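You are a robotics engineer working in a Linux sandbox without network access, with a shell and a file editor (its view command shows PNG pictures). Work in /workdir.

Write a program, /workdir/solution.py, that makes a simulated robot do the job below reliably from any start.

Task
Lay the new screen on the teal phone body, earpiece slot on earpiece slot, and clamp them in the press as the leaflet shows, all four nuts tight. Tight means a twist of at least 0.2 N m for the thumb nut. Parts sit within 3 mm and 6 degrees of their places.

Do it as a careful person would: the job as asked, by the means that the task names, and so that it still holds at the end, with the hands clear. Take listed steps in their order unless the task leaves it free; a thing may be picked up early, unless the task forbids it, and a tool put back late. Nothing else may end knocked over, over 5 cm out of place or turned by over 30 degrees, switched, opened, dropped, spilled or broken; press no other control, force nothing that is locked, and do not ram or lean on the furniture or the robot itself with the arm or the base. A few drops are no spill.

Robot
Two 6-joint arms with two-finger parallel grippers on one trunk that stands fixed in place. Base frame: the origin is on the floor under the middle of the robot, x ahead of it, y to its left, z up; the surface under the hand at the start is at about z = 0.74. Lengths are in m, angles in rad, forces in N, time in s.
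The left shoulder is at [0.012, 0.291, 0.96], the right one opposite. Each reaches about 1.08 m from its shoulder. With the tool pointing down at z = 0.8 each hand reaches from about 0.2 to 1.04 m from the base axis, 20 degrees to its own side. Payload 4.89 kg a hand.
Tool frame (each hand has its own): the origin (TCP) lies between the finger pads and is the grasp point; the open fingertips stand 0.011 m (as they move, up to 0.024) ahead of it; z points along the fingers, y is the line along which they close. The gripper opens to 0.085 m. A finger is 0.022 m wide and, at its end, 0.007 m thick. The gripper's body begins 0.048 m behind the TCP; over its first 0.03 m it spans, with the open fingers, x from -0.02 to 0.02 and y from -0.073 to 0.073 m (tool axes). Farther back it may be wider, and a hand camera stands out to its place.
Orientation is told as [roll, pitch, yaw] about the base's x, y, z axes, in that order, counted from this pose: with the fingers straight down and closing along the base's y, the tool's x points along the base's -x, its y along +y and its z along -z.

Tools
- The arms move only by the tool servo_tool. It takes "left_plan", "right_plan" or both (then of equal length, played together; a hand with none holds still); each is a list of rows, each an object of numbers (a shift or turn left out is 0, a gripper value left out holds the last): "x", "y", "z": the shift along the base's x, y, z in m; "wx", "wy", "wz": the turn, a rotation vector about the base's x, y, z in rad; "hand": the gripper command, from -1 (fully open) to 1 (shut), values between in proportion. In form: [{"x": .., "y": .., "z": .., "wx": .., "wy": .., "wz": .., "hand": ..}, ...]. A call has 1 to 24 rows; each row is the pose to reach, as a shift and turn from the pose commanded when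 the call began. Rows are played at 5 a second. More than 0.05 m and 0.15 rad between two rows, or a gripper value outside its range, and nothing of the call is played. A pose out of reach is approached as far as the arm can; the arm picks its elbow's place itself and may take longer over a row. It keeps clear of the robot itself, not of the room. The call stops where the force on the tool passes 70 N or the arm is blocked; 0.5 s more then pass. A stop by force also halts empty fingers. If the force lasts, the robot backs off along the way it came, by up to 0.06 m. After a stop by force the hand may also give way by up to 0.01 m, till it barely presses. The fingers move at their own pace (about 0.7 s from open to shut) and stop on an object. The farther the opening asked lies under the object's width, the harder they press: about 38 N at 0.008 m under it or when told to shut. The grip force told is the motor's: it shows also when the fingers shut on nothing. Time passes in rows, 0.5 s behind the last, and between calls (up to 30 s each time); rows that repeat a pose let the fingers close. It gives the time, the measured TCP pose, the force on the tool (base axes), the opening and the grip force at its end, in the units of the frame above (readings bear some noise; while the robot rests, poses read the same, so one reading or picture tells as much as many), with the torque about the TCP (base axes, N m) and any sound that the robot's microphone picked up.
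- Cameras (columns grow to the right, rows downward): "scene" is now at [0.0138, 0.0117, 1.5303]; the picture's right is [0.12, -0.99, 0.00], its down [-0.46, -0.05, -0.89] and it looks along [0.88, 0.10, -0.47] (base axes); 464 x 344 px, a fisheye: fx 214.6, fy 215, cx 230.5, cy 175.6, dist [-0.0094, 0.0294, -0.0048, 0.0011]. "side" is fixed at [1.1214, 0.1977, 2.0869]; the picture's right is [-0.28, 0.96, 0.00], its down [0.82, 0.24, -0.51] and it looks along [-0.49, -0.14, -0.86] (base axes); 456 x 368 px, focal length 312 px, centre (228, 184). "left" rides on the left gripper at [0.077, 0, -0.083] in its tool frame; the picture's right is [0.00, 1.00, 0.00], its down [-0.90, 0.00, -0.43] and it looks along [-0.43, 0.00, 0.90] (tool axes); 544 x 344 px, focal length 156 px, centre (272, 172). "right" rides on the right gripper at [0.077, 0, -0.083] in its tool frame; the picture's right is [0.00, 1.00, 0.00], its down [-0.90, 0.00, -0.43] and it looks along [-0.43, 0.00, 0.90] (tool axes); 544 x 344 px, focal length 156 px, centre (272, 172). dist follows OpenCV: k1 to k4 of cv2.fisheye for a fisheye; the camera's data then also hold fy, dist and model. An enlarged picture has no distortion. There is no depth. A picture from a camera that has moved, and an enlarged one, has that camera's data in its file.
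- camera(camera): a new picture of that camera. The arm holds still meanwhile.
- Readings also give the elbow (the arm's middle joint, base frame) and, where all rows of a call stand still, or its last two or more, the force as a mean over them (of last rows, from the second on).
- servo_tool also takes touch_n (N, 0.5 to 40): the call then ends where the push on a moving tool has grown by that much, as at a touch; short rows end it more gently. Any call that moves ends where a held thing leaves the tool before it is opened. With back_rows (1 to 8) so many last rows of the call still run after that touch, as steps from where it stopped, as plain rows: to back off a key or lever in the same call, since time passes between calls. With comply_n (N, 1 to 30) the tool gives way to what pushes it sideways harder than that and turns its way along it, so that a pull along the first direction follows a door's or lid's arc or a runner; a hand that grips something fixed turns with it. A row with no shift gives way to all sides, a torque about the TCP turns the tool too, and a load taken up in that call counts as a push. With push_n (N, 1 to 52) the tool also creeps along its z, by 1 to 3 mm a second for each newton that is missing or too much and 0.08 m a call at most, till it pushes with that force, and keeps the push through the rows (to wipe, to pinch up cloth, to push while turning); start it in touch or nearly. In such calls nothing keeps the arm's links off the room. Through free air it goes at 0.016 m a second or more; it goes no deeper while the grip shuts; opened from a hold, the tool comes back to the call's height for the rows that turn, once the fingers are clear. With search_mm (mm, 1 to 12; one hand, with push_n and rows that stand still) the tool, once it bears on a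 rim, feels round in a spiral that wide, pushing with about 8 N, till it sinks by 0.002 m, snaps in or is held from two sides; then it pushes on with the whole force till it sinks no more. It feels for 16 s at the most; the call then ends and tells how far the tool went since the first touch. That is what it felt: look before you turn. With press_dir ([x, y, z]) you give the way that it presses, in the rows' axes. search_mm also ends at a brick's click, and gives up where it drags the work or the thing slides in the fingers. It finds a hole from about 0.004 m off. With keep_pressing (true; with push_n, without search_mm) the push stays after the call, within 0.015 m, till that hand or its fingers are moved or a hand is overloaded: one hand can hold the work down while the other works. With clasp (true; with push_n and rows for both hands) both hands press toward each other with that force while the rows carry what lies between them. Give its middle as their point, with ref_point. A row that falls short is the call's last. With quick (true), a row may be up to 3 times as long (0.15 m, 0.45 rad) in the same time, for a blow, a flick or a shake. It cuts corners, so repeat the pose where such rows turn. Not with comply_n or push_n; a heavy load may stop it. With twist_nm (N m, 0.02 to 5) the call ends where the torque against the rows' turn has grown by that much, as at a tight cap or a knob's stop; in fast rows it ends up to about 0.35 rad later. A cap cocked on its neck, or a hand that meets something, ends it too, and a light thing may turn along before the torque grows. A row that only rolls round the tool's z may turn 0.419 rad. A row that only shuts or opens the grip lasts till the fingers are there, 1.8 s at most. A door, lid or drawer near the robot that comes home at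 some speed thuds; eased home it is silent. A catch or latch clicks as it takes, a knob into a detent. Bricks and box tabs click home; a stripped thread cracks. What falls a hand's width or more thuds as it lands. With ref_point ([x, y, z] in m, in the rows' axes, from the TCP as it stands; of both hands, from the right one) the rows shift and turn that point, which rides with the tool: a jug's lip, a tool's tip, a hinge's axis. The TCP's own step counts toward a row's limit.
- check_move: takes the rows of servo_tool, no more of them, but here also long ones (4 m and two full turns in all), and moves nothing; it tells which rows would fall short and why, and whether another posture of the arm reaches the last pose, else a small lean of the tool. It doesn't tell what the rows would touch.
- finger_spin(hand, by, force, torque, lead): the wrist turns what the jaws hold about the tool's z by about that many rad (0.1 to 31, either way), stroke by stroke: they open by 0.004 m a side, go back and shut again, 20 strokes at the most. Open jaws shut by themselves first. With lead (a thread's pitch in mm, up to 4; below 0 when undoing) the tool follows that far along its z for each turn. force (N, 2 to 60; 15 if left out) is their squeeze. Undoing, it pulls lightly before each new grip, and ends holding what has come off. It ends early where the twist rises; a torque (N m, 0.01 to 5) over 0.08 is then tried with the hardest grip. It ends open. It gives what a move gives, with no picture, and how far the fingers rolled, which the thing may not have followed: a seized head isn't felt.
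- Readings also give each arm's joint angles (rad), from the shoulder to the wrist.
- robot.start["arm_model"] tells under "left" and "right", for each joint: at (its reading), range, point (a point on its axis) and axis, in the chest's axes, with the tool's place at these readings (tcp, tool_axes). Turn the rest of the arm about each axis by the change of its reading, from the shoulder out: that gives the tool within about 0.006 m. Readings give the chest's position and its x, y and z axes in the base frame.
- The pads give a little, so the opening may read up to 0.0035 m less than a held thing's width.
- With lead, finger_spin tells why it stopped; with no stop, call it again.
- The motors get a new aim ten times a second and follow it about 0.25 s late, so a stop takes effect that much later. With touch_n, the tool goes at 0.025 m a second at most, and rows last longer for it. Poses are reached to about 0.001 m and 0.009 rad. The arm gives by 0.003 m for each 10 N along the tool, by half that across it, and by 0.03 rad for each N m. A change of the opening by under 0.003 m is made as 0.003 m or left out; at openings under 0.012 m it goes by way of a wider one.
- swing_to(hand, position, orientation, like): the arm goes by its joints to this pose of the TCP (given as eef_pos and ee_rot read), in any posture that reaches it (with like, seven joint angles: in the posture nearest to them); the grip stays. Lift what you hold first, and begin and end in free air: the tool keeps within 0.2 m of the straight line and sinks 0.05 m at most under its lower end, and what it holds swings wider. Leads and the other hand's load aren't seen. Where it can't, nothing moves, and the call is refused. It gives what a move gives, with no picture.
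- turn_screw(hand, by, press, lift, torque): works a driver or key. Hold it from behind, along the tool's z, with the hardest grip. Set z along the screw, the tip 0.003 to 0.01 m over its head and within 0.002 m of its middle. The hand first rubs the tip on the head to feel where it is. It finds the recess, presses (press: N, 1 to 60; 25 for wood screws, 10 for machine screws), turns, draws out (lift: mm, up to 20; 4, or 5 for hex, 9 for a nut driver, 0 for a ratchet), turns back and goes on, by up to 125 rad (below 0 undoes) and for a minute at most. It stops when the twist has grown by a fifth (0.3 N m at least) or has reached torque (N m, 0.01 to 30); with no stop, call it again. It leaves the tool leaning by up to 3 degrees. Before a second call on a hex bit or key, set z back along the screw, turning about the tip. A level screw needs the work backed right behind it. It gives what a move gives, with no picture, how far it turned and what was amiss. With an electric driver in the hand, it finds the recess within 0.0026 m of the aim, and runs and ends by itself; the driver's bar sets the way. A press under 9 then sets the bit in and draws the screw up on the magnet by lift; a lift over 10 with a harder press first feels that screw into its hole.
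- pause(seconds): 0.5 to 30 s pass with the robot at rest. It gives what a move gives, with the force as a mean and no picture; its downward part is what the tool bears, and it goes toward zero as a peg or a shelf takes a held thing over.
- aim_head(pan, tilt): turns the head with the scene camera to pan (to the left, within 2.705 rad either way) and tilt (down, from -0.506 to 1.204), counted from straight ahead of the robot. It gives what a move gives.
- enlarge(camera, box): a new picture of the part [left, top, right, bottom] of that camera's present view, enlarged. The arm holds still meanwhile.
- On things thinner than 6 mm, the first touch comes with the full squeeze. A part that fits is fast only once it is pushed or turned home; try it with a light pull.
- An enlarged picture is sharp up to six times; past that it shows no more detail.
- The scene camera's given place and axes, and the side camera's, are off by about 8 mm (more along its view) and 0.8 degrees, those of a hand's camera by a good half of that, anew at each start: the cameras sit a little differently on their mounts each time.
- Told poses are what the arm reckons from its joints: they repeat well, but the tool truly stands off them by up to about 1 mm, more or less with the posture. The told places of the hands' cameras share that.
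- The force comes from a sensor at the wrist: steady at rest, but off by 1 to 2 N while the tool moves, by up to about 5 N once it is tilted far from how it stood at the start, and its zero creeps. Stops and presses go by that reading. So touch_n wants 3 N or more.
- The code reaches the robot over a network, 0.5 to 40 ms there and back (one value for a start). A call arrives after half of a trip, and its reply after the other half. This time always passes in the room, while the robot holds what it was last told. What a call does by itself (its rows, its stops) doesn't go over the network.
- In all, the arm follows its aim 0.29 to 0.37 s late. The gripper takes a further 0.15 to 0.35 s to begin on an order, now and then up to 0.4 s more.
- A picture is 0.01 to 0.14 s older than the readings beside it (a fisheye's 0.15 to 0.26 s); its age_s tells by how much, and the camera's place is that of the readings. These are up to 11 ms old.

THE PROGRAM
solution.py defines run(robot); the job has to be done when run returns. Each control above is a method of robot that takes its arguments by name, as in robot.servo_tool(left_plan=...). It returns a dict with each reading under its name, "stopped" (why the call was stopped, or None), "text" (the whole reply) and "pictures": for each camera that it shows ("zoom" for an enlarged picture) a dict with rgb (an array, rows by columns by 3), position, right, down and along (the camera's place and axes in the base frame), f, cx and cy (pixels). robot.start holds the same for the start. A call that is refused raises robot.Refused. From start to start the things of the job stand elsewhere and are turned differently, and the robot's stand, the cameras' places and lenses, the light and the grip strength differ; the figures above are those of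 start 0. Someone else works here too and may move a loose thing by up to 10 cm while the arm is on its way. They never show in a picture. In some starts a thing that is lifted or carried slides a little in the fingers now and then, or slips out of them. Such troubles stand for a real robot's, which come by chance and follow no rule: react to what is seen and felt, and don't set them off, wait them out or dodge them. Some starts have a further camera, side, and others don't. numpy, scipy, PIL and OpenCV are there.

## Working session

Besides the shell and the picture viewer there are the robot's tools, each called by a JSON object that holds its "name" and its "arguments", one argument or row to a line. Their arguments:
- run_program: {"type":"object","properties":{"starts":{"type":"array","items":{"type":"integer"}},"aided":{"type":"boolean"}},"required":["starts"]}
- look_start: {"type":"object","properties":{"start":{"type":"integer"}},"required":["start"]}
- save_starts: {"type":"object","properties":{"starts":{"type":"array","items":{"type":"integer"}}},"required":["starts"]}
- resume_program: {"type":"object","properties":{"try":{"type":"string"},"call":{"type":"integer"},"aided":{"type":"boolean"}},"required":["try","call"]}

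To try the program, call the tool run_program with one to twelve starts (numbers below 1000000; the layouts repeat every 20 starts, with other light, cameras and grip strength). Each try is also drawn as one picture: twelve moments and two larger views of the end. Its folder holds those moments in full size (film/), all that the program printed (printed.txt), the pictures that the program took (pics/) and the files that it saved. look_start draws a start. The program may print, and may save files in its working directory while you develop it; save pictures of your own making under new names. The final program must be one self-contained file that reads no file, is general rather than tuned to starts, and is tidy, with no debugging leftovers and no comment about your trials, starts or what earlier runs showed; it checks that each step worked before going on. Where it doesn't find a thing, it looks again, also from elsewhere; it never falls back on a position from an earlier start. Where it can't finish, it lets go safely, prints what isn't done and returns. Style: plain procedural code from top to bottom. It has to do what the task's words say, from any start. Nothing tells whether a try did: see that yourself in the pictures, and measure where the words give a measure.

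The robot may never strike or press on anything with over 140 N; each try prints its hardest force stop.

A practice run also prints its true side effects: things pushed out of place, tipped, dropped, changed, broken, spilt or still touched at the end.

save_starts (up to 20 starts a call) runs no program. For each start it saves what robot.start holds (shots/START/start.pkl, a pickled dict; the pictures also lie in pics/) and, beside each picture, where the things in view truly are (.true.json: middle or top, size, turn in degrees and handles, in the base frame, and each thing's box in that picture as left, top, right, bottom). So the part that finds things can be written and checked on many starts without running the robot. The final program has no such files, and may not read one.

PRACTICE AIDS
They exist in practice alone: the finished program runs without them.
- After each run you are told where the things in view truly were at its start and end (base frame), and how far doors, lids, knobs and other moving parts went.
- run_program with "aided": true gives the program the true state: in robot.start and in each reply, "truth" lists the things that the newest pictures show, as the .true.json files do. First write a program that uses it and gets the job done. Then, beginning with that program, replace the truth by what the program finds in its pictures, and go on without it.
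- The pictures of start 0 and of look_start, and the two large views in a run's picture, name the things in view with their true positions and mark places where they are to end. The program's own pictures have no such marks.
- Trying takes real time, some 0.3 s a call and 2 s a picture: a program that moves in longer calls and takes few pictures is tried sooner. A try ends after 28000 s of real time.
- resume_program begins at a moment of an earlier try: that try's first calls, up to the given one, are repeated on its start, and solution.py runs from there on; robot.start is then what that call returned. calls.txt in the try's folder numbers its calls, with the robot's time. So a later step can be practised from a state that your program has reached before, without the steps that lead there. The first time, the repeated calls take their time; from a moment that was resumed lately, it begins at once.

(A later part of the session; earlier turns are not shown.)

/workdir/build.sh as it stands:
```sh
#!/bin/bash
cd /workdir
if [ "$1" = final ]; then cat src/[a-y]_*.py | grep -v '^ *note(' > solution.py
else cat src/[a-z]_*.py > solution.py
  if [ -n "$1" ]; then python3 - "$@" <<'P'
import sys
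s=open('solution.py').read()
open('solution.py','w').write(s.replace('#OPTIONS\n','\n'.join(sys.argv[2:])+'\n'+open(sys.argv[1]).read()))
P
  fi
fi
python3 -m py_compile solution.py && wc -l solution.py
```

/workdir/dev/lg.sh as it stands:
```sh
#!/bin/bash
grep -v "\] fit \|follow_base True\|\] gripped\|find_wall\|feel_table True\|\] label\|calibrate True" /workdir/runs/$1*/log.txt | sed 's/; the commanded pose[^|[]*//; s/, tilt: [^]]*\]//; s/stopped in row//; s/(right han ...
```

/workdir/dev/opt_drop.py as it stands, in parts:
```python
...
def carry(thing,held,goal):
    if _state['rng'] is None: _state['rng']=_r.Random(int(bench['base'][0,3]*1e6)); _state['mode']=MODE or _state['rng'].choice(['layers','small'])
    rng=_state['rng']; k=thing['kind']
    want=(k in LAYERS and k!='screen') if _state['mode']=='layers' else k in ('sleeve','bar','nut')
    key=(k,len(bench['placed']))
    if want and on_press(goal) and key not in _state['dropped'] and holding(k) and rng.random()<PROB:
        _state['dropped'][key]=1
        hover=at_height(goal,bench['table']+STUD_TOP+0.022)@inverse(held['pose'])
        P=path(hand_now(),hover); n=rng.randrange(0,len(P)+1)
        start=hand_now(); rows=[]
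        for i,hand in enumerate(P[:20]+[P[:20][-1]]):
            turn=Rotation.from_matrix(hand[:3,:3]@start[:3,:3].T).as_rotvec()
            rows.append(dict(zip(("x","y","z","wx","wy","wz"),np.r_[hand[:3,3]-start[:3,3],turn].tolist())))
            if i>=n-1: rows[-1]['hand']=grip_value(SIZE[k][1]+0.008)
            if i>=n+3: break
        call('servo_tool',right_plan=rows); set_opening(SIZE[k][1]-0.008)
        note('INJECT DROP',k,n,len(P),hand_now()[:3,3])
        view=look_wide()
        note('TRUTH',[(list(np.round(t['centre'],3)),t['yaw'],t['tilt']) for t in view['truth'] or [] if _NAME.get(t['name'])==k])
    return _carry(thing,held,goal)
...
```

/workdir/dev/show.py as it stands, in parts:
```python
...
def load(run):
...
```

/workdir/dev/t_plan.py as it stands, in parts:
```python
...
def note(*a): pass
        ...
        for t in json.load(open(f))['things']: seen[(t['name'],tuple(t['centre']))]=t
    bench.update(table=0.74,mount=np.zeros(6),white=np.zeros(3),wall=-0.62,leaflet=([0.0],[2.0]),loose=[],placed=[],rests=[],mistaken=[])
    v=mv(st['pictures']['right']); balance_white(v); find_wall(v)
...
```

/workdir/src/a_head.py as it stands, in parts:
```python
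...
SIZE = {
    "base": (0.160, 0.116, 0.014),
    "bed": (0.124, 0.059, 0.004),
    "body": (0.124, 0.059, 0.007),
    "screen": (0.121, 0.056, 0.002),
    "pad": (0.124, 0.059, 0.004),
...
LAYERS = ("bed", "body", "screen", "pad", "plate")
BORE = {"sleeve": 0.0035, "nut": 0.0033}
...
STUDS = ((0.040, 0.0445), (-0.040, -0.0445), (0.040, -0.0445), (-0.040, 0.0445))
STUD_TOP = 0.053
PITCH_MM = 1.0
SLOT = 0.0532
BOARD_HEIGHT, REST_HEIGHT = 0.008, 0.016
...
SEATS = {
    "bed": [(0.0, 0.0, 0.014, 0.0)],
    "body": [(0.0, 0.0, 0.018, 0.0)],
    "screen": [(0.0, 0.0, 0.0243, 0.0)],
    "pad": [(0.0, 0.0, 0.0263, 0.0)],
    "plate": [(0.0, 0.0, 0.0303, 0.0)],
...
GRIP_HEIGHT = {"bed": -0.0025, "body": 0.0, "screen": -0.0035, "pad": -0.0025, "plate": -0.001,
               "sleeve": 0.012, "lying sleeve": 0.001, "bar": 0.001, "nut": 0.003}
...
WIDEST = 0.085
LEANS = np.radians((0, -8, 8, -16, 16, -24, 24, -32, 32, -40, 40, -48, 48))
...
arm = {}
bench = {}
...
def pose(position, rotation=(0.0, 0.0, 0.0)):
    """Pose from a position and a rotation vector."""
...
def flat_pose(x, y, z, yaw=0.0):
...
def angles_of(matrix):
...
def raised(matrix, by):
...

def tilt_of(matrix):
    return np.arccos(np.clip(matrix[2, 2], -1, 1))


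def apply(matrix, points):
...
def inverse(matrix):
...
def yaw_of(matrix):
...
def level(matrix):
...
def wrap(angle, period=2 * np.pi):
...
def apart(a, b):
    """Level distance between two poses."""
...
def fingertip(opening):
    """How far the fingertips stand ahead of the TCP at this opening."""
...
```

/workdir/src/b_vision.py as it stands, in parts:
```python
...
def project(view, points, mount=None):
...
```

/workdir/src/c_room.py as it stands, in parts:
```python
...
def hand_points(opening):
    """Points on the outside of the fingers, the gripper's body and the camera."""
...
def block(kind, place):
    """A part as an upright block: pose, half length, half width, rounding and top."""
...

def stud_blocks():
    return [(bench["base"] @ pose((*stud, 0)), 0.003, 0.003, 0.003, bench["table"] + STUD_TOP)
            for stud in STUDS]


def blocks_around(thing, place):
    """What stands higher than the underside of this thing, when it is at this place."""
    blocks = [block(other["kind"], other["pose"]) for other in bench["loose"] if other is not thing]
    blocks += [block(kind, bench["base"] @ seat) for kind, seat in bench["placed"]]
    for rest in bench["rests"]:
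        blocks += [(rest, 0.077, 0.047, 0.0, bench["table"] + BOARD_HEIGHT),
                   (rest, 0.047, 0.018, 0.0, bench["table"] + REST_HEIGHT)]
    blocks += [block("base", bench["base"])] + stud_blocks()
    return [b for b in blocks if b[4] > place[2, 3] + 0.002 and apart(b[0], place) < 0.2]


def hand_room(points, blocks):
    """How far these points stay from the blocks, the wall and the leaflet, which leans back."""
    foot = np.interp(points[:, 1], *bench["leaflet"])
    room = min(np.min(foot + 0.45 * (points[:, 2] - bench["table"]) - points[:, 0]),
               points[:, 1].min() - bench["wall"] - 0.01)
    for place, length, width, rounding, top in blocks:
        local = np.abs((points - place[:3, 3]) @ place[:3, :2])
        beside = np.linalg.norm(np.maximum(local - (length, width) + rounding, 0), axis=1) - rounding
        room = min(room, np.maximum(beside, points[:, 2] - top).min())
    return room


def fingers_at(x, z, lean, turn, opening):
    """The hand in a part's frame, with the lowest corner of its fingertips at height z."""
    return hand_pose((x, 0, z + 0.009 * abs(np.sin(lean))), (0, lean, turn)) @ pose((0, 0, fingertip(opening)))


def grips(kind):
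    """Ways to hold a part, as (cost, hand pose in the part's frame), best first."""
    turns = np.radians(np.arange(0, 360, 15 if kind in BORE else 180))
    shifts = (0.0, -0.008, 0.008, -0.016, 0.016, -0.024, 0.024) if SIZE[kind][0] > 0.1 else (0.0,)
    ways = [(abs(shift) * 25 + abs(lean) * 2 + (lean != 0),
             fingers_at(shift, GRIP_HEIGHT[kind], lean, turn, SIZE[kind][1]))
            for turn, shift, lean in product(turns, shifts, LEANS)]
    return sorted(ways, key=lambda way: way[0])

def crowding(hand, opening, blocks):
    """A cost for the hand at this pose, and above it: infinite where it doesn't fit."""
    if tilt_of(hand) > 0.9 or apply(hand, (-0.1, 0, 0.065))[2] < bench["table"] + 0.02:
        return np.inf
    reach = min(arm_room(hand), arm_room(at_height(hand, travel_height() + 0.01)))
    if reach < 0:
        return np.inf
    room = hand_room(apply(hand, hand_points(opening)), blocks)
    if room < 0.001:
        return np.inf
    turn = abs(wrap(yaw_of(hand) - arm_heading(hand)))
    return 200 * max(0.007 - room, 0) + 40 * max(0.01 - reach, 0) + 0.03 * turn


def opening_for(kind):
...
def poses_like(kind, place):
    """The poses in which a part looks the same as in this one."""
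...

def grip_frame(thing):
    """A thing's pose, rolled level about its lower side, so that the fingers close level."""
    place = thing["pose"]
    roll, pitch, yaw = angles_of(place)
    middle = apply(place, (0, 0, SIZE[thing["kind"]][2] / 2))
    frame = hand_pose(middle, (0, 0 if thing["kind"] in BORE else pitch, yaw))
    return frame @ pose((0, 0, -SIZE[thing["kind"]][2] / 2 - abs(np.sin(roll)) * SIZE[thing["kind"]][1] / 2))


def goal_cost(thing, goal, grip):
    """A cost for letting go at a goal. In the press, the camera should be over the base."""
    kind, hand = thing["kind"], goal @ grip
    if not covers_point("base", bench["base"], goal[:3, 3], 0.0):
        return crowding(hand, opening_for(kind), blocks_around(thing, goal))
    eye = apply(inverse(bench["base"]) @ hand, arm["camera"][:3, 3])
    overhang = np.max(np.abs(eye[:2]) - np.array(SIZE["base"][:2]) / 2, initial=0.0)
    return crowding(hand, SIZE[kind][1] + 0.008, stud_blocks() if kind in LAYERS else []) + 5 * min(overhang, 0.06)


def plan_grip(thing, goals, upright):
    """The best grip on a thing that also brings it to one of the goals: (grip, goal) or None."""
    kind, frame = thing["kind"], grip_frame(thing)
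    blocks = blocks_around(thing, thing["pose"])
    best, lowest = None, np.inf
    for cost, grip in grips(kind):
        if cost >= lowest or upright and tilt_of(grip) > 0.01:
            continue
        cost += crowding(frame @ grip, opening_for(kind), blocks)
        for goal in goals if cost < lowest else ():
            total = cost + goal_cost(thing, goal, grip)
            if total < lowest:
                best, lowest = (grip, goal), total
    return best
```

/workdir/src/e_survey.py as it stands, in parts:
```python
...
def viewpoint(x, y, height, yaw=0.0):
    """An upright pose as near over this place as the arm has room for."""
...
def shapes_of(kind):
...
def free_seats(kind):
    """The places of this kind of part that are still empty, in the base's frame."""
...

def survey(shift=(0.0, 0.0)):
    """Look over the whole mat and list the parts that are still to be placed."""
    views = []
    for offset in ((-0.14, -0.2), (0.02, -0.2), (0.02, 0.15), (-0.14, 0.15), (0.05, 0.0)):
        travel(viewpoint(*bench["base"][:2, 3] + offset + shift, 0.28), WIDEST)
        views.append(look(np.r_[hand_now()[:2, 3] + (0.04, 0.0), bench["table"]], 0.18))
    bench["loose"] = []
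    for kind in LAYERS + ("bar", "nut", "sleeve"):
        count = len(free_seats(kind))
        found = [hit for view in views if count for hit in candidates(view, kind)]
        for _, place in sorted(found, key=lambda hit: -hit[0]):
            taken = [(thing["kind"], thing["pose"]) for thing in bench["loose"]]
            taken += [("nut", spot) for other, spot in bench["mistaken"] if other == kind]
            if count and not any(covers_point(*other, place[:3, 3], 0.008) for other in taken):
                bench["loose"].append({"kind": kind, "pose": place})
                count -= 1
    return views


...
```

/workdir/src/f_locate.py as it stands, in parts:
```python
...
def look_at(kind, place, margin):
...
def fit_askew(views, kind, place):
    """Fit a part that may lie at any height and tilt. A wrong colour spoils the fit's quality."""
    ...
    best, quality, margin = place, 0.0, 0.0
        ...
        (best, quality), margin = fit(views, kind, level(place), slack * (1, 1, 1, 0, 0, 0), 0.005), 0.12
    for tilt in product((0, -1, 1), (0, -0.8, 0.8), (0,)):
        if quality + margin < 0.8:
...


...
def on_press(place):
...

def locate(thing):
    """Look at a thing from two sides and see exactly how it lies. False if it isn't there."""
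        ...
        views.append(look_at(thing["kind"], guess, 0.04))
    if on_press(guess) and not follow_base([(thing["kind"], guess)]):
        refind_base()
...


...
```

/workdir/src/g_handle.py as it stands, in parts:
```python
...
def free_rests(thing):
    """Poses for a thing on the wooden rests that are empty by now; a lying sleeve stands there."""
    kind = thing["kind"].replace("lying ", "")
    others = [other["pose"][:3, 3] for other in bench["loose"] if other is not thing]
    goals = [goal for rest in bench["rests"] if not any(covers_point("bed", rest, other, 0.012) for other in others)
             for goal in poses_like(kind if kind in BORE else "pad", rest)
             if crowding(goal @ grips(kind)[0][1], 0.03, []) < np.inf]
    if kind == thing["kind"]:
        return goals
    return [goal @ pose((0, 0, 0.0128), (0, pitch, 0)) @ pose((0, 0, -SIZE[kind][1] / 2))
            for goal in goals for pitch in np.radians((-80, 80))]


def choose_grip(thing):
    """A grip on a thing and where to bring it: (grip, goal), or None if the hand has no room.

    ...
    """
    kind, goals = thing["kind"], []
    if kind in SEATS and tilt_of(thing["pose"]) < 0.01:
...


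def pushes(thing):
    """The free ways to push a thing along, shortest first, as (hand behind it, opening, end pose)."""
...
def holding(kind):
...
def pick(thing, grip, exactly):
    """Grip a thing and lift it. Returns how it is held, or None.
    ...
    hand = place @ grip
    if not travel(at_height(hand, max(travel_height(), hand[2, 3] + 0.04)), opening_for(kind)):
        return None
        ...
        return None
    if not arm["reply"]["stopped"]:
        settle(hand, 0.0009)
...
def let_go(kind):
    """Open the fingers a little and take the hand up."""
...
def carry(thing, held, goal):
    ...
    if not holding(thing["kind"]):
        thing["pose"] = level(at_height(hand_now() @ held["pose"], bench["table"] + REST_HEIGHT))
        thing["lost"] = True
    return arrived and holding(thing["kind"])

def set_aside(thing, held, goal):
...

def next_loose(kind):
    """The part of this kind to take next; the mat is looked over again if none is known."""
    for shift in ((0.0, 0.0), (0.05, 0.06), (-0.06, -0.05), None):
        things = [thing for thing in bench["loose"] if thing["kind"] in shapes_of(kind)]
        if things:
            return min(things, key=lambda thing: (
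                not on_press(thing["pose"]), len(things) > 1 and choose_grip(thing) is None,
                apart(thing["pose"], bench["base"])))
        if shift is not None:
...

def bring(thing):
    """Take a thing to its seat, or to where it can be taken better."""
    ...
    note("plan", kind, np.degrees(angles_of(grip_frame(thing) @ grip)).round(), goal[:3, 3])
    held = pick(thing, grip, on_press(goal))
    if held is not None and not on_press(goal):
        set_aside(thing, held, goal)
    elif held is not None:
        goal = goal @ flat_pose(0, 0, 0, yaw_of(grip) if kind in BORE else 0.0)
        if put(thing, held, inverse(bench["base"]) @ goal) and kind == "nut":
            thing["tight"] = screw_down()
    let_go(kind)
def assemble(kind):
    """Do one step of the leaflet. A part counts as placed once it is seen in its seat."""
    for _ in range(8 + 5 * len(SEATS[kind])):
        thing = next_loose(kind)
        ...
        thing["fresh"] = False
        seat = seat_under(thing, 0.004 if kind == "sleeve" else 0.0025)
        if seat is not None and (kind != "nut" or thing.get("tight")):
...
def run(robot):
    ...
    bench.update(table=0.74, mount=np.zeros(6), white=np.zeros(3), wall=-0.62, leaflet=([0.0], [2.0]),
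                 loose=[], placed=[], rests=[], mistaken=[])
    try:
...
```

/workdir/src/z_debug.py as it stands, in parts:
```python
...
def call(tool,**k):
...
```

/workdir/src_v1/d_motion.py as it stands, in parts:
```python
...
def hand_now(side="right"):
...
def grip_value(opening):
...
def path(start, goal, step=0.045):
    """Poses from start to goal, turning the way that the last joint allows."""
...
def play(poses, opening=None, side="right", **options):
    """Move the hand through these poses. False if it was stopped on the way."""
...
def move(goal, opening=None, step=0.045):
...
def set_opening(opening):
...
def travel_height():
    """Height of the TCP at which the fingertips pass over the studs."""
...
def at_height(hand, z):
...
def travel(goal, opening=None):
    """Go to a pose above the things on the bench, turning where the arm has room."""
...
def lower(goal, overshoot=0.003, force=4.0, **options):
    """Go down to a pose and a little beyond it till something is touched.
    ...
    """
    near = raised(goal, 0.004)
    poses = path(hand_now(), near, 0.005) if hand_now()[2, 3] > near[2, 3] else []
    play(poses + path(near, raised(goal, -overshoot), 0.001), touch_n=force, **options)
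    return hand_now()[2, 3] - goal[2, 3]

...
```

```bash
cd /workdir; dev/lg.sh 021_start62 170 | awk -F'[[ ]' '$2>=44 && $2<=100' | cut -c1-150; cat > dev/opt_flat.py <<'E'
def assemble(kind):
    if kind not in ('bed','screen'): return
    thing=next_loose(kind); locate(thing); home=thing['pose']
    goal=flat_pose(0.48,-0.09 if kind=='bed' else -0.095,bench['table'],0.0)
    grip,goal=plan_grip(thing,poses_like('pad',goal),True)
    held=pick(thing,grip,False); set_aside(thing,held,goal); let_go(kind)
    w=SIZE[kind][1]
    for force,lean,stage,squeeze in ((4,0,0,.008),(4,0,1,.008),(12,0,1,.008),(25,0,1,.008),(12,0,1,.004),(12,20,1,.008),(12,0,2,.008)):
        locate(thing); place=thing['pose']
        hand=min([p@fingers_at(0,0,np.radians(lean),0,w) for p in poses_like('pad',place)],key=lambda h:abs(yaw_of(h)))
        travel(at_height(hand,travel_height()),w+0.012)
        g=[lower(hand,overshoot=0.002)]
        if stage:
            move(raised(hand,0.003),w+0.004); g.append(lower(hand,overshoot=0.01,force=force))
        if stage==2:
            call('servo_tool',right_plan=[{'hand':grip_value(w-squeeze)}]*6,push_n=force)
        else: set_opening(w-squeeze)
        r=arm['reply']; a=(r['right_eef_pos'],r['right_ft_force'],r['right_grip_width'],r['right_grasp_force'])
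        move(raised(hand_now(),0.015),step=0.005); move(pose((0.01,0,0))@hand_now()); move(pose((-0.01,0,0))@hand_now())
        note('EXP',kind,force,lean,stage,squeeze,np.round(g,4),a,'HELD' if holding(kind) else 'lost')
        if holding(kind): lower(hand)
        let_go(kind)
    if kind=='bed':
        locate(thing); place=thing['pose']
        grip,goal=plan_grip(thing,poses_like('pad',home),True)
        held=pick(thing,grip,False)
        if held: set_aside(thing,held,goal)
        let_go(kind)
E
./build.sh dev/opt_flat.py
```

```text
[44 t72] TRUTH [([np.float64(0.593), np.float64(-0.002), np.float64(0.756)], -90.0, 11)] | w 0.0508 g 0.0
[56 t84] survey bed592,-2 bod652,28 scr742,22 pad649,-407 pla739,-404 bar569,-409 bar489,-411 nut764,-175 nut556,-241 nut531,-171 nut437,-224 sle567,-
[60 t97] locate bed True 0.8958 [11. -1. 89.] [592.8  -2.7 753. ] vs truth [ 0.2 -0.7 -1. ] tilt 11 | w 0.0847 g 0.0
[60 t97] push [ 0. 24. -1.] [-0.0002 -0.02  ] | w 0.0847 g 0.0
[69 t111] locate bed True 0.9917 [12. -0. 88.] [592.5 -14.9 752.9] vs truth [ 0.9 -0.9 -1.1] tilt 11 | w 0.0847 g 0.1
[69 t111] push [ 0. 24. -2.] [-0.0006 -0.02  ] | w 0.0847 g 0.1
[78 t124] locate bed True 0.9042 [ 9. -5. 88.] [592.1 -28.6 752.7] vs truth [ 0.4 -0.8 -0.4] tilt 9 | w 0.0847 g 0.1
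[78 t124] plan bed [ 0. -5. 88.] [0.5624 0.028  0.7556] | w 0.0847 g 0.1
[82 t136] lifted bed | w 0.0587 g 32.6
[90 t148] locate bed True 1.0 [ 1. -0. 91.] [563.4  28.1 755.2] vs truth [ 0.4 -0.9 -0.8] tilt 0 | w 0.0851 g 0.0
[90 t148] plan bed [ 0.  0. 90.] [ 0.6614 -0.185   0.7536] | w 0.0851 g 0.0
[95 t159] lifted bed | w 0.0587 g 33.0
[97 t161] slide bed 1.0 0.2851 [-0.2214  0.0072 -0.1096] 0.1412 | w 0.0587 g 33.1
1487 solution.py
```

{"name": "run_program", "arguments": {
  "starts": [62],
  "aided": true
}}

```text
start 62: the program ran to its end; ended at 442 s after 286 calls; force stops 0; side effects: none; picture: runs/022_start62/film.png
truly, at the start (base frame, m): press base middle [0.661, -0.185, 0.766], turned -89.0 degrees; silicone bed middle [0.562, 0.029, 0.758], turned -92.0 degrees; bare phone body middle [0.652, 0.026, 0.76], turned -92.0 degrees; new screen middle [0.742, 0.024, 0.757], turned -92.0 degrees; soft pad middle [0.648, -0.405, 0.758], turned -90.0 degrees; pressure plate middle [0.738, -0.405, 0.759], turned -90.0 degrees; clamp bar middle [0.57, -0.408, 0.744], turned -1.0 degrees; clamp bar middle [0.489, -0.411, 0.744], turned -2.0 degrees; stop sleeve middle [0.567, -0.325, 0.751], turned -179.0 degrees; stop sleeve middle [0.493, -0.002, 0.751], turned -34.0 degrees; stop sleeve middle [0.475, -0.316, 0.751], turned 122.0 degrees; stop sleeve middle [0.445, 0.011, 0.751], turned 171.0 degrees; thumb nut middle [0.763, -0.175, 0.747], turned -85.0 degrees; thumb nut middle [0.556, -0.241, 0.747], turned -7.0 degrees; thumb nut middle [0.438, -0.224, 0.747], turned 45.0 degrees; thumb nut middle [0.531, -0.171, 0.747], turned -99.0 degrees
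truly, at the end (base frame, m): press base middle [0.661, -0.185, 0.766], turned -89.0 degrees; silicone bed middle [0.562, 0.029, 0.758], turned -92.0 degrees; bare phone body middle [0.652, 0.026, 0.76], turned -92.0 degrees; new screen middle [0.479, -0.092, 0.741], turned 179.0 degrees; soft pad middle [0.648, -0.405, 0.758], turned -90.0 degrees; pressure plate middle [0.738, -0.405, 0.759], turned -90.0 degrees; clamp bar middle [0.57, -0.408, 0.744], turned -1.0 degrees; clamp bar middle [0.489, -0.411, 0.744], turned -2.0 degrees; stop sleeve middle [0.567, -0.325, 0.751], turned -179.0 degrees; stop sleeve middle [0.493, -0.002, 0.751], turned -34.0 degrees; stop sleeve middle [0.475, -0.316, 0.751], turned 122.0 degrees; stop sleeve middle [0.445, 0.011, 0.751], turned 171.0 degrees; thumb nut middle [0.763, -0.175, 0.747], turned -85.0 degrees; thumb nut middle [0.556, -0.241, 0.747], turned -7.0 degrees; thumb nut middle [0.438, -0.224, 0.747], turned 45.0 degrees; thumb nut middle [0.531, -0.171, 0.747], turned -99.0 degrees
Done: the screen is clamped and all four nuts are tight.
```

```bash
cd /workdir; dev/lg.sh 022_start62 220 | grep "EXP\|False\|lifted\|blocked"
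```

```text
[40 t70] lifted bed | w 0.0587 g 32.9
[55 t94] EXP bed 4 0 0 0.008 [-0.0022] ([0.4792, -0.0891, 0.7591], [-0.6, -0.6, 6.2], 0.0587, 33.8) HELD | w 0.0587 g 32.7
[71 t116] EXP bed 4 0 1 0.008 [-0.0019 -0.001 ] ([0.4789, -0.0891, 0.7587], [-0.3, 0.0, 2.8], 0.0592, 33.5) HELD | w 0.0592 g 33.8
[87 t139] EXP bed 12 0 1 0.008 [-0.0017 -0.0009] ([0.4791, -0.0878, 0.7589], [0.1, 2.2, 5.5], 0.0587, 33.4) HELD | w 0.0587 g 33.0
[103 t165] EXP bed 25 0 1 0.008 [-0.0024 -0.0009] ([0.4788, -0.0884, 0.7589], [-1.3, -0.2, 6.5], 0.0587, 32.8) HELD | w 0.0587 g 32.7
[119 t189] EXP bed 12 0 1 0.004 [-0.0023 -0.0008] ([0.4785, -0.0876, 0.7587], [-1.4, -0.5, 5.4], 0.0587, 13.3) HELD | w 0.0587 g 14.2
[135 t214] EXP bed 12 20 1 0.008 [-0.0023 -0.0001] ([0.4838, -0.0888, 0.7614], [0.7, -2.0, 5.6], 0.0587, 33.3) HELD | w 0.0587 g 33.1
[151 t240] EXP bed 12 0 2 0.008 [-0.001  -0.0009] ([0.4775, -0.0879, 0.7589], [-2.7, -0.9, 11.2], 0.0587, 32.5) HELD | w 0.0587 g 32.4
[162 t257] lifted bed | w 0.0587 g 33.0
[177 t285] lifted screen | w 0.0557 g 26.7
[192 t308] EXP screen 4 0 0 0.008 [-0.0018] ([0.4812, -0.0956, 0.7623], [-1.6, -2.4, 12.7], 0.0484, 2.8) lost | w 0.0475 g 0.0
[207 t328] EXP screen 4 0 1 0.008 [-0.002  -0.0008] ([0.48, -0.0952, 0.7628], [-1.6, 0.3, 9.8], 0.048, 1.8) lost | w 0.0475 g 0.1
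[222 t349] EXP screen 12 0 1 0.008 [-0.0021 -0.0005] ([0.4806, -0.0944, 0.7624], [-1.4, 0.6, 12.2], 0.0484, 3.0) lost | w 0.0475 g 0.1
[237 t372] EXP screen 25 0 1 0.008 [-0.0013 -0.0016] ([0.4818, -0.0943, 0.7606], [-4.5, -3.2, 30.3], 0.0524, 19.9) lost | w 0.0475 g 0.0
[252 t392] EXP screen 12 0 1 0.004 [-0.0021 -0.001 ] ([0.4809, -0.0917, 0.7617], [-1.9, -0.5, 8.9], 0.0524, 2.0) lost | w 0.0517 g 0.1
[267 t414] EXP screen 12 20 1 0.008 [-0.002  -0.0002] ([0.4884, -0.0917, 0.7624], [-1.8, -0.4, 5.1], 0.0557, 32.7) HELD | w 0.0557 g 32.2
[283 t438] EXP screen 12 0 2 0.008 [-0.0014 -0.0005] ([0.4815, -0.0911, 0.7629], [0.1, 1.3, 2.0], 0.0475, 0.1) lost | w 0.0475 g 0.0
```

```bash
cd /workdir/dev; python3 - <<'E'
from show import *
V,F=load('020_start59')
base=[f for f in F if f['kind']=='base' and f['n']==103][-1]['pose']
# pin tips in views 100 and 102 (pixel coords from the 2x picture)
A={'p1':((343,302),(322,991-688)),'p2':((768,302),(745,988-688)),'e1':((314,423),(315,1111-688)),'e2':((776,423),(776,1108-688)),'p3':((351,526),(373,1216-688)),'p4':((720,529),(739,1214-688))}
for k,(a,b) in A.items():
    a=(np.array(a)+0.5)/2-0.5; b=(np.array(b)+0.5)/2-0.5
    r=least_squares(lambda p:np.r_[project(V[100],apply(base,p))-a,project(V[102],apply(base,p))-b],[0,0,0.03])
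    print(k,(r.x*1000).round(1),r.fun.round(1))
E
```

```text
p1 [ 55.8 -32.6  35.2] [-0.  -0.2  0.   0.2]
p2 [-56.  -32.8  36.2] [-0.  -0.3  0.   0.3]
e1 [65.2  0.4 34.9] [-0.  -0.4  0.   0.4]
e2 [-65.8   0.3  35.4] [-0.  -0.5  0.   0.5]
p3 [55.8 34.  33. ] [ 0.   0.2 -0.  -0.2]
p4 [-56.2  33.4  35.3] [-0.  -0.6  0.   0.6]
```

```bash
cd /workdir; python3 - <<'E'
def sub(f,a,b):
    s=open(f).read(); assert s.count(a)==1,(f,a,s.count(a)); open(f,'w').write(s.replace(a,b))
def between(f,a,b,new):
    s=open(f).read(); i=s.index(a); j=s.index(b,i); open(f,'w').write(s[:i]+new+s[j:])
sub('src/a_head.py','STUD_TOP = 0.053\n','''PINS = ((0.056, 0.0326), (0.056, -0.0326), (-0.056, 0.0326), (-0.056, -0.0326), (0.0652, 0.0), (-0.0652, 0.0))
STUD_TOP, PIN_TOP = 0.053, 0.036
''')
sub('src/a_head.py','''def tilt_of(''','''def backed(hand, by):
    """The hand drawn back to a pose so much higher, square to the line along which it closes."""
    way = (0, 0, 1) - hand[2, 1] * hand[:3, 1]
    return pose(by * way / way[2]) @ hand


def tilt_of(''')
between('src/c_room.py','def stud_blocks','def fingers_at','''def stud_blocks():
    return [(bench["base"] @ pose((*spot, 0)), 0.003, 0.003, 0.003, bench["table"] + top)
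            for spots, top in ((STUDS, STUD_TOP), (PINS, PIN_TOP)) for spot in spots]


def blocks_near(thing, place):
    """What else stands near this thing, when it is at this place."""
    blocks = [block(other["kind"], other["pose"]) for other in bench["loose"] if other is not thing]
    blocks += [block(kind, bench["base"] @ seat) for kind, seat in bench["placed"]]
    for rest in bench["rests"]:
        blocks += [(rest, 0.077, 0.047, 0.0, bench["table"] + BOARD_HEIGHT),
                   (rest, 0.047, 0.018, 0.0, bench["table"] + REST_HEIGHT)]
    blocks += [block("base", bench["base"])] + stud_blocks()
    return [b for b in blocks if apart(b[0], place) < 0.15 + b[1]]


def blocks_around(thing, place):
    """Those of them that stand higher than its underside."""
    return [b for b in blocks_near(thing, place) if b[4] > place[2, 3] + 0.002]


def beside(points, place, length, width, rounding, _):
    """Level distances of points from a block."""
    local = np.abs((points - place[:3, 3]) @ place[:3, :2])
    return np.linalg.norm(np.maximum(local - (length, width) + rounding, 0), axis=1) - rounding


def hand_room(points, blocks):
    """How far these points stay from the blocks, the wall and the leaflet, which leans back."""
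    foot = np.interp(points[:, 1], *bench["leaflet"])
    rooms = [foot + 0.45 * (points[:, 2] - bench["table"]) - points[:, 0], points[:, 1] - bench["wall"] - 0.01]
    return np.min(rooms + [np.maximum(beside(points, *b), points[:, 2] - b[4]) for b in blocks])


def sunk(points, blocks):
    """How deep the lowest of these points is in the table or in a block."""
    floors = [np.where(beside(points, *b) < 0.002, b[4], bench["table"]) for b in blocks]
    return np.max(np.max(floors, axis=0, initial=bench["table"]) - points[:, 2], initial=0.0)


''')
sub('src/c_room.py','''def crowding(''','''def has_fallen(thing):
    """Whether a flat part lies askew, or a layer off its rest."""
    kind, place = thing["kind"], thing["pose"]
    rested = any(np.linalg.norm(rest[:3, 3] - place[:3, 3]) < 0.008
                 and abs(wrap(yaw_of(rest) - yaw_of(place), np.pi)) < 0.15 for rest in bench["rests"])
    return kind in LAYERS + ("bar",) and (tilt_of(place) > 0.01 or kind in LAYERS and not rested)


def fallen_grips(thing):
    """Like grips, for a part that has fallen.

    The hand takes on most of its roll and goes as deep as the things around allow.
    Where that isn't deep, the fingers have to lean, so that their corners bite.
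    """
    kind, place = thing["kind"], thing["pose"]
    _, width, height = SIZE[kind]
    blocks, roll = blocks_near(thing, place), angles_of(place)[0]
    points = np.vstack([hand_points(width), hand_points(opening_for(kind))])
    tips = [[(x, y, -fingertip(width)) for x in (-0.011, 0.011)] for y in (-width / 2, width / 2)]
    ways = []
    for turn, shift, lean, cocked in product((0, np.pi), np.linspace(-0.04, 0.04, 9), LEANS[:9],
                                             np.unique(np.minimum((0.0, 0.08, 0.16, 0.24), abs(roll)))):
        depth = GRIP_HEIGHT[kind] - height / 2 - np.sin(cocked) * width / 2
        hand = place @ pose((0, 0, height / 2), (-np.sign(roll) * cocked, 0, 0)) @ fingers_at(shift, depth, lean, turn, width)
        for _ in range(2):
            hand = backed(hand, sunk(apply(hand, points), blocks))
        grip = inverse(place) @ hand
        bite = height - apply(grip, tips)[..., 2].min(axis=1).max()
        if bite > 0.0008:
            cost = 600 * max(0.005 - bite, 0) + 3 * (bite < 0.0035 and abs(lean) < 0.3)
            ways.append((cost + 4 * cocked + 2 * abs(lean) + 25 * abs(shift), grip))
    return sorted(ways, key=lambda way: way[0])


def crowding(''')
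between('src/c_room.py','def grip_frame','def goal_cost','''def grip_frame(thing):
    """The pose in which a thing is gripped; a round one is taken as if it stood level."""
    middle = pose((0, 0, SIZE[thing["kind"]][2] / 2))
    return level(thing["pose"] @ middle) @ inverse(middle) if thing["kind"] in BORE else thing["pose"]


''')
between('src/c_room.py','def plan_grip','        for goal in goals if','''def plan_grip(thing, goals, upright):
    """The best grip on a thing that also brings it to one of the goals: (grip, goal) or None."""
    kind, frame = thing["kind"], grip_frame(thing)
    ways, blocks = (fallen_grips(thing), []) if has_fallen(thing) else (grips(kind), blocks_around(thing, frame))
    best, lowest = None, np.inf
    for cost, grip in ways:
        if cost >= lowest or upright and tilt_of(grip) > 0.01:
            continue
        hand = frame @ grip
        cost += crowding(hand, opening_for(kind), blocks)
        cost += 2 * sum(apart(hand, failed) < 0.012 and np.abs(hand - failed).max() < 0.25 for failed in bench["failed"])
''')
between('src/d_motion.py','    near = raised(goal, 0.004)','    return hand_now()[2, 3] - goal','''    poses = [hand_now()]
    for above, step in ((0.02, 0.005), (0.004, 0.005), (-overshoot, 0.001)):
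        if poses[-1][2, 3] > goal[2, 3] + above:
            poses += path(poses[-1], backed(goal, above), step)
    play(poses[1:], touch_n=force, **options)
''')
between('src/g_handle.py','    kind, goals = thing["kind"], []','def pushes','''    kind = thing["kind"]
    goals = poses_like(kind, bench["base"] @ free_seats(kind)[0]) if kind in SEATS else []
    ready = tilt_of(thing["pose"]) < 0.01 and not has_fallen(thing)
    plan = plan_grip(thing, goals if ready else [], True) or plan_grip(thing, free_rests(thing), False)
    return plan or (plan_grip(thing, goals, False) if kind in LAYERS and tilt_of(thing["pose"]) < 0.01 else None)


''')
sub('src/c_room.py','''    kind, frame = thing["kind"], grip_frame(thing)
    ways,''','''    if not goals:
        return None
    kind, frame = thing["kind"], grip_frame(thing)
    ways,''')
between('src/g_handle.py','    if not travel(at_height(hand, max(','    if not arm["reply"]["stopped"]','''    if not travel(at_height(backed(hand, 0.02), max(travel_height(), hand[2, 3] + 0.04)), opening_for(kind)):
        return None
    gap = lower(hand, overshoot=0.002 * has_fallen(thing))
    if gap > max(0.002, 0.001 - GRIP_HEIGHT[kind]):
        note("blocked", gap)
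        return None
''')
sub('src/g_handle.py','''    held = pick(thing, grip, on_press(goal))
    if held is not None and not on_press(goal):
        set_aside(thing, held, goal)
    elif held is not None:
''','''    held = pick(thing, grip, on_press(goal))
    if held is None or not holding(kind):
        bench["failed"].append(grip_frame(thing) @ grip)
    elif not on_press(goal):
        set_aside(thing, held, goal)
    else:
''')
sub('src/g_handle.py','rests=[], mistaken=[])','rests=[], mistaken=[], failed=[])')
between('src/g_handle.py','def next_loose','def bring','''def next_loose(kind):
    """The part of this kind to take next, or None if none is known."""
    things = [thing for thing in bench["loose"] if thing["kind"] in shapes_of(kind)]
    return min(things, default=None, key=lambda thing: (
        not on_press(thing["pose"]), len(things) > 1 and choose_grip(thing) is None, apart(thing["pose"], bench["base"])))


''')
between('src/g_handle.py','    for _ in range(8 + 5','        seat = seat_under','''    misses = 0
    for _ in range(14 + 6 * len(SEATS[kind])):
        thing = next_loose(kind)
        if thing is None or not locate(thing, misses):
            if thing is not None and not thing.get("handled"):
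                bench["mistaken"] = bench["mistaken"][-2:] + [(kind, thing["pose"])]
            survey(misses)
            misses += 1
            continue
        thing["handled"], misses = True, 0
''')
sub('src/g_handle.py','''        thing["lost"] = True
''','')
sub('src/g_handle.py','''thing["pose"] = level(at_height(hand_now() @ held["pose"], bench["table"] + REST_HEIGHT))''','''thing["pose"] = level(at_height(hand_now() @ held["pose"], bench["table"] + BOARD_HEIGHT))''')
sub('src/e_survey.py','''def survey(shift=(0.0, 0.0)):
    """Look over the whole mat and list the parts that are still to be placed."""
    views = []
''','''def survey(misses=0):
    """Look over the whole mat, from elsewhere after each miss, and list the parts still to be placed."""
    views, shift = [], 0.06 * (misses > 0) * np.array([np.cos(2.4 * misses), np.sin(2.4 * misses)])
''')
between('src/f_locate.py','def locate(thing)','    if on_press(guess)','''def locate(thing, misses):
    """Look at a thing from two sides, other ones after each miss, and see exactly how it lies.

    Returns False if it isn't there.
    """
    guess, views = thing["pose"], []
    aside = 0.04 * np.array([np.sin(1.2 * misses), np.cos(1.2 * misses)])
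    hand = viewpoint(*guess[:2, 3] + (0.02, 0.0) - aside, 0.14)
    for hand in (hand, viewpoint(*hand[:2, 3] + 2 * aside, 0.14)):
        travel(hand, WIDEST)
        views.append(look_at(thing["kind"], guess, 0.04))
''')
sub('src/f_locate.py','product((0, -1, 1), (0, -0.8, 0.8), (0,))','product((0, -1, 1, -2, 2), (0, -1, 1), (0,))')
sub('dev/t_plan.py','rests=[],mistaken=[])','rests=[],mistaken=[],failed=[])')
E
cat > dev/t_fallen.py <<'E'
from show import *
import re
def note(*a): pass
for r in sorted(glob.glob(f'/workdir/runs/{sys.argv[1]}*')):
    V,F=load(r.split('/')[-1]); bench.setdefault('failed',[])
    if 'TROUBLE' not in open(r+'/log.txt').read(): continue
    kind=[k for k in SEATS if free_seats(k)][0]
    t=next_loose(kind); t0=time.time()
    if t is None: continue
    out=[]
    for k in range(3):
        p=choose_grip(t)
        if p is None: out.append('NONE'); break
        h=t['pose']@p[0]; w,hh=SIZE[kind][1:]
        tips=[[(x, y, -fingertip(w)) for x in (-0.011, 0.011)] for y in (-w / 2, w / 2)]
        out.append(f"rel {np.degrees(angles_of(p[0])).round()} x {apply(p[0],(0,0,-0.02))[0]*1000:.0f} bite {((hh-apply(p[0],tips)[...,2].min(axis=1))*1000).round(1)}"); bench['failed'].append(h)
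    print(r[-7:],kind,np.degrees(angles_of(t['pose'])).round(),out,round(time.time()-t0,1))
E
cd dev; python3 t_fallen.py 021; python3 t_plan.py 0 3 4 13
```

```text
start60 bed [-8.  0. 28.] ['rel [-0.  0.  0.] x -20 bite [5.8 5.8]', 'rel [-0.  0.  0.] x -40 bite [6.5 6.5]', 'rel [-0. 16.  0.] x -20 bite [5.7 5.7]'] 1.7
start62 plate [ 12.   3. 166.] ['rel [  0.   0. 180.] x -0 bite [7. 7.]', 'rel [  0.   0. 180.] x -20 bite [7. 7.]', 'rel [  0.   0. 180.] x 20 bite [6.3 6.3]'] 1.9
start63 bed [ 0.  0. 17.] ['rel [ 0.  0. -0.] x -40 bite [6.5 6.5]', 'rel [  0. -16.  -0.] x -30 bite [7.1 7.1]', 'rel [-0.  8. -0.] x -30 bite [4.3 4.3]'] 0.4
start65 body [-39.  -7. -90.] ['rel [  0.   0. 180.] x -0 bite [7. 7.]', 'rel [ 0.  0. -0.] x -0 bite [7. 7.]', 'rel [  0.  16. 180.] x 0 bite [7.6 7.6]'] 2.0
start67 plate [  3. -25.  51.] ['rel [0. 0. 0.] x 20 bite [7. 7.]', 'rel [0. 0. 0.] x -20 bite [7. 7.]', 'rel [  0.   0. 180.] x -20 bite [7. 7.]'] 1.4
start68 body [  0.   0. 145.] ['rel [  0.   0. 180.] x 0 bite [7. 7.]', 'rel [0. 0. 0.] x 0 bite [7. 7.]', 'rel [  0.   0. 180.] x -20 bite [7. 7.]'] 0.6
start69 bed [-13.  -3.  80.] ['rel [0. 0. 0.] x -0 bite [6.5 6.5]', 'rel [  0.   0. 180.] x -0 bite [6.5 6.5]', 'rel [0. 0. 0.] x 20 bite [6.5 6.5]'] 1.9
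0 wall -0.591 n 15 7.1s screen:stage lean48; sleeve:stage lean16; bar:direct lean0 x24; nut:stage lean16
3 wall -0.705 n 15 2.9s bar:push[-16.  89.]/[  0. -32. -80.]
4 wall -0.705 n 15 4.4s screen:stage lean16; plate:direct lean0 x-16; nut:stage lean16
13 wall -0.651 n 15 10.1s nut:stage lean16; nut:stage lean8
```

```bash
cd /workdir; sed -i "s/want=(k in LAYERS and k!='screen')/want=(k in LAYERS)/" dev/opt_drop.py; sed -i "s/\[(list(np.round(t\['centre'\],3)),/[(np.round(t['centre'],3).tolist(),/" dev/opt_drop.py; ./build.sh dev/opt_drop.py "MODE='layers'" "PROB=1"
```

```text
1549 solution.py
```

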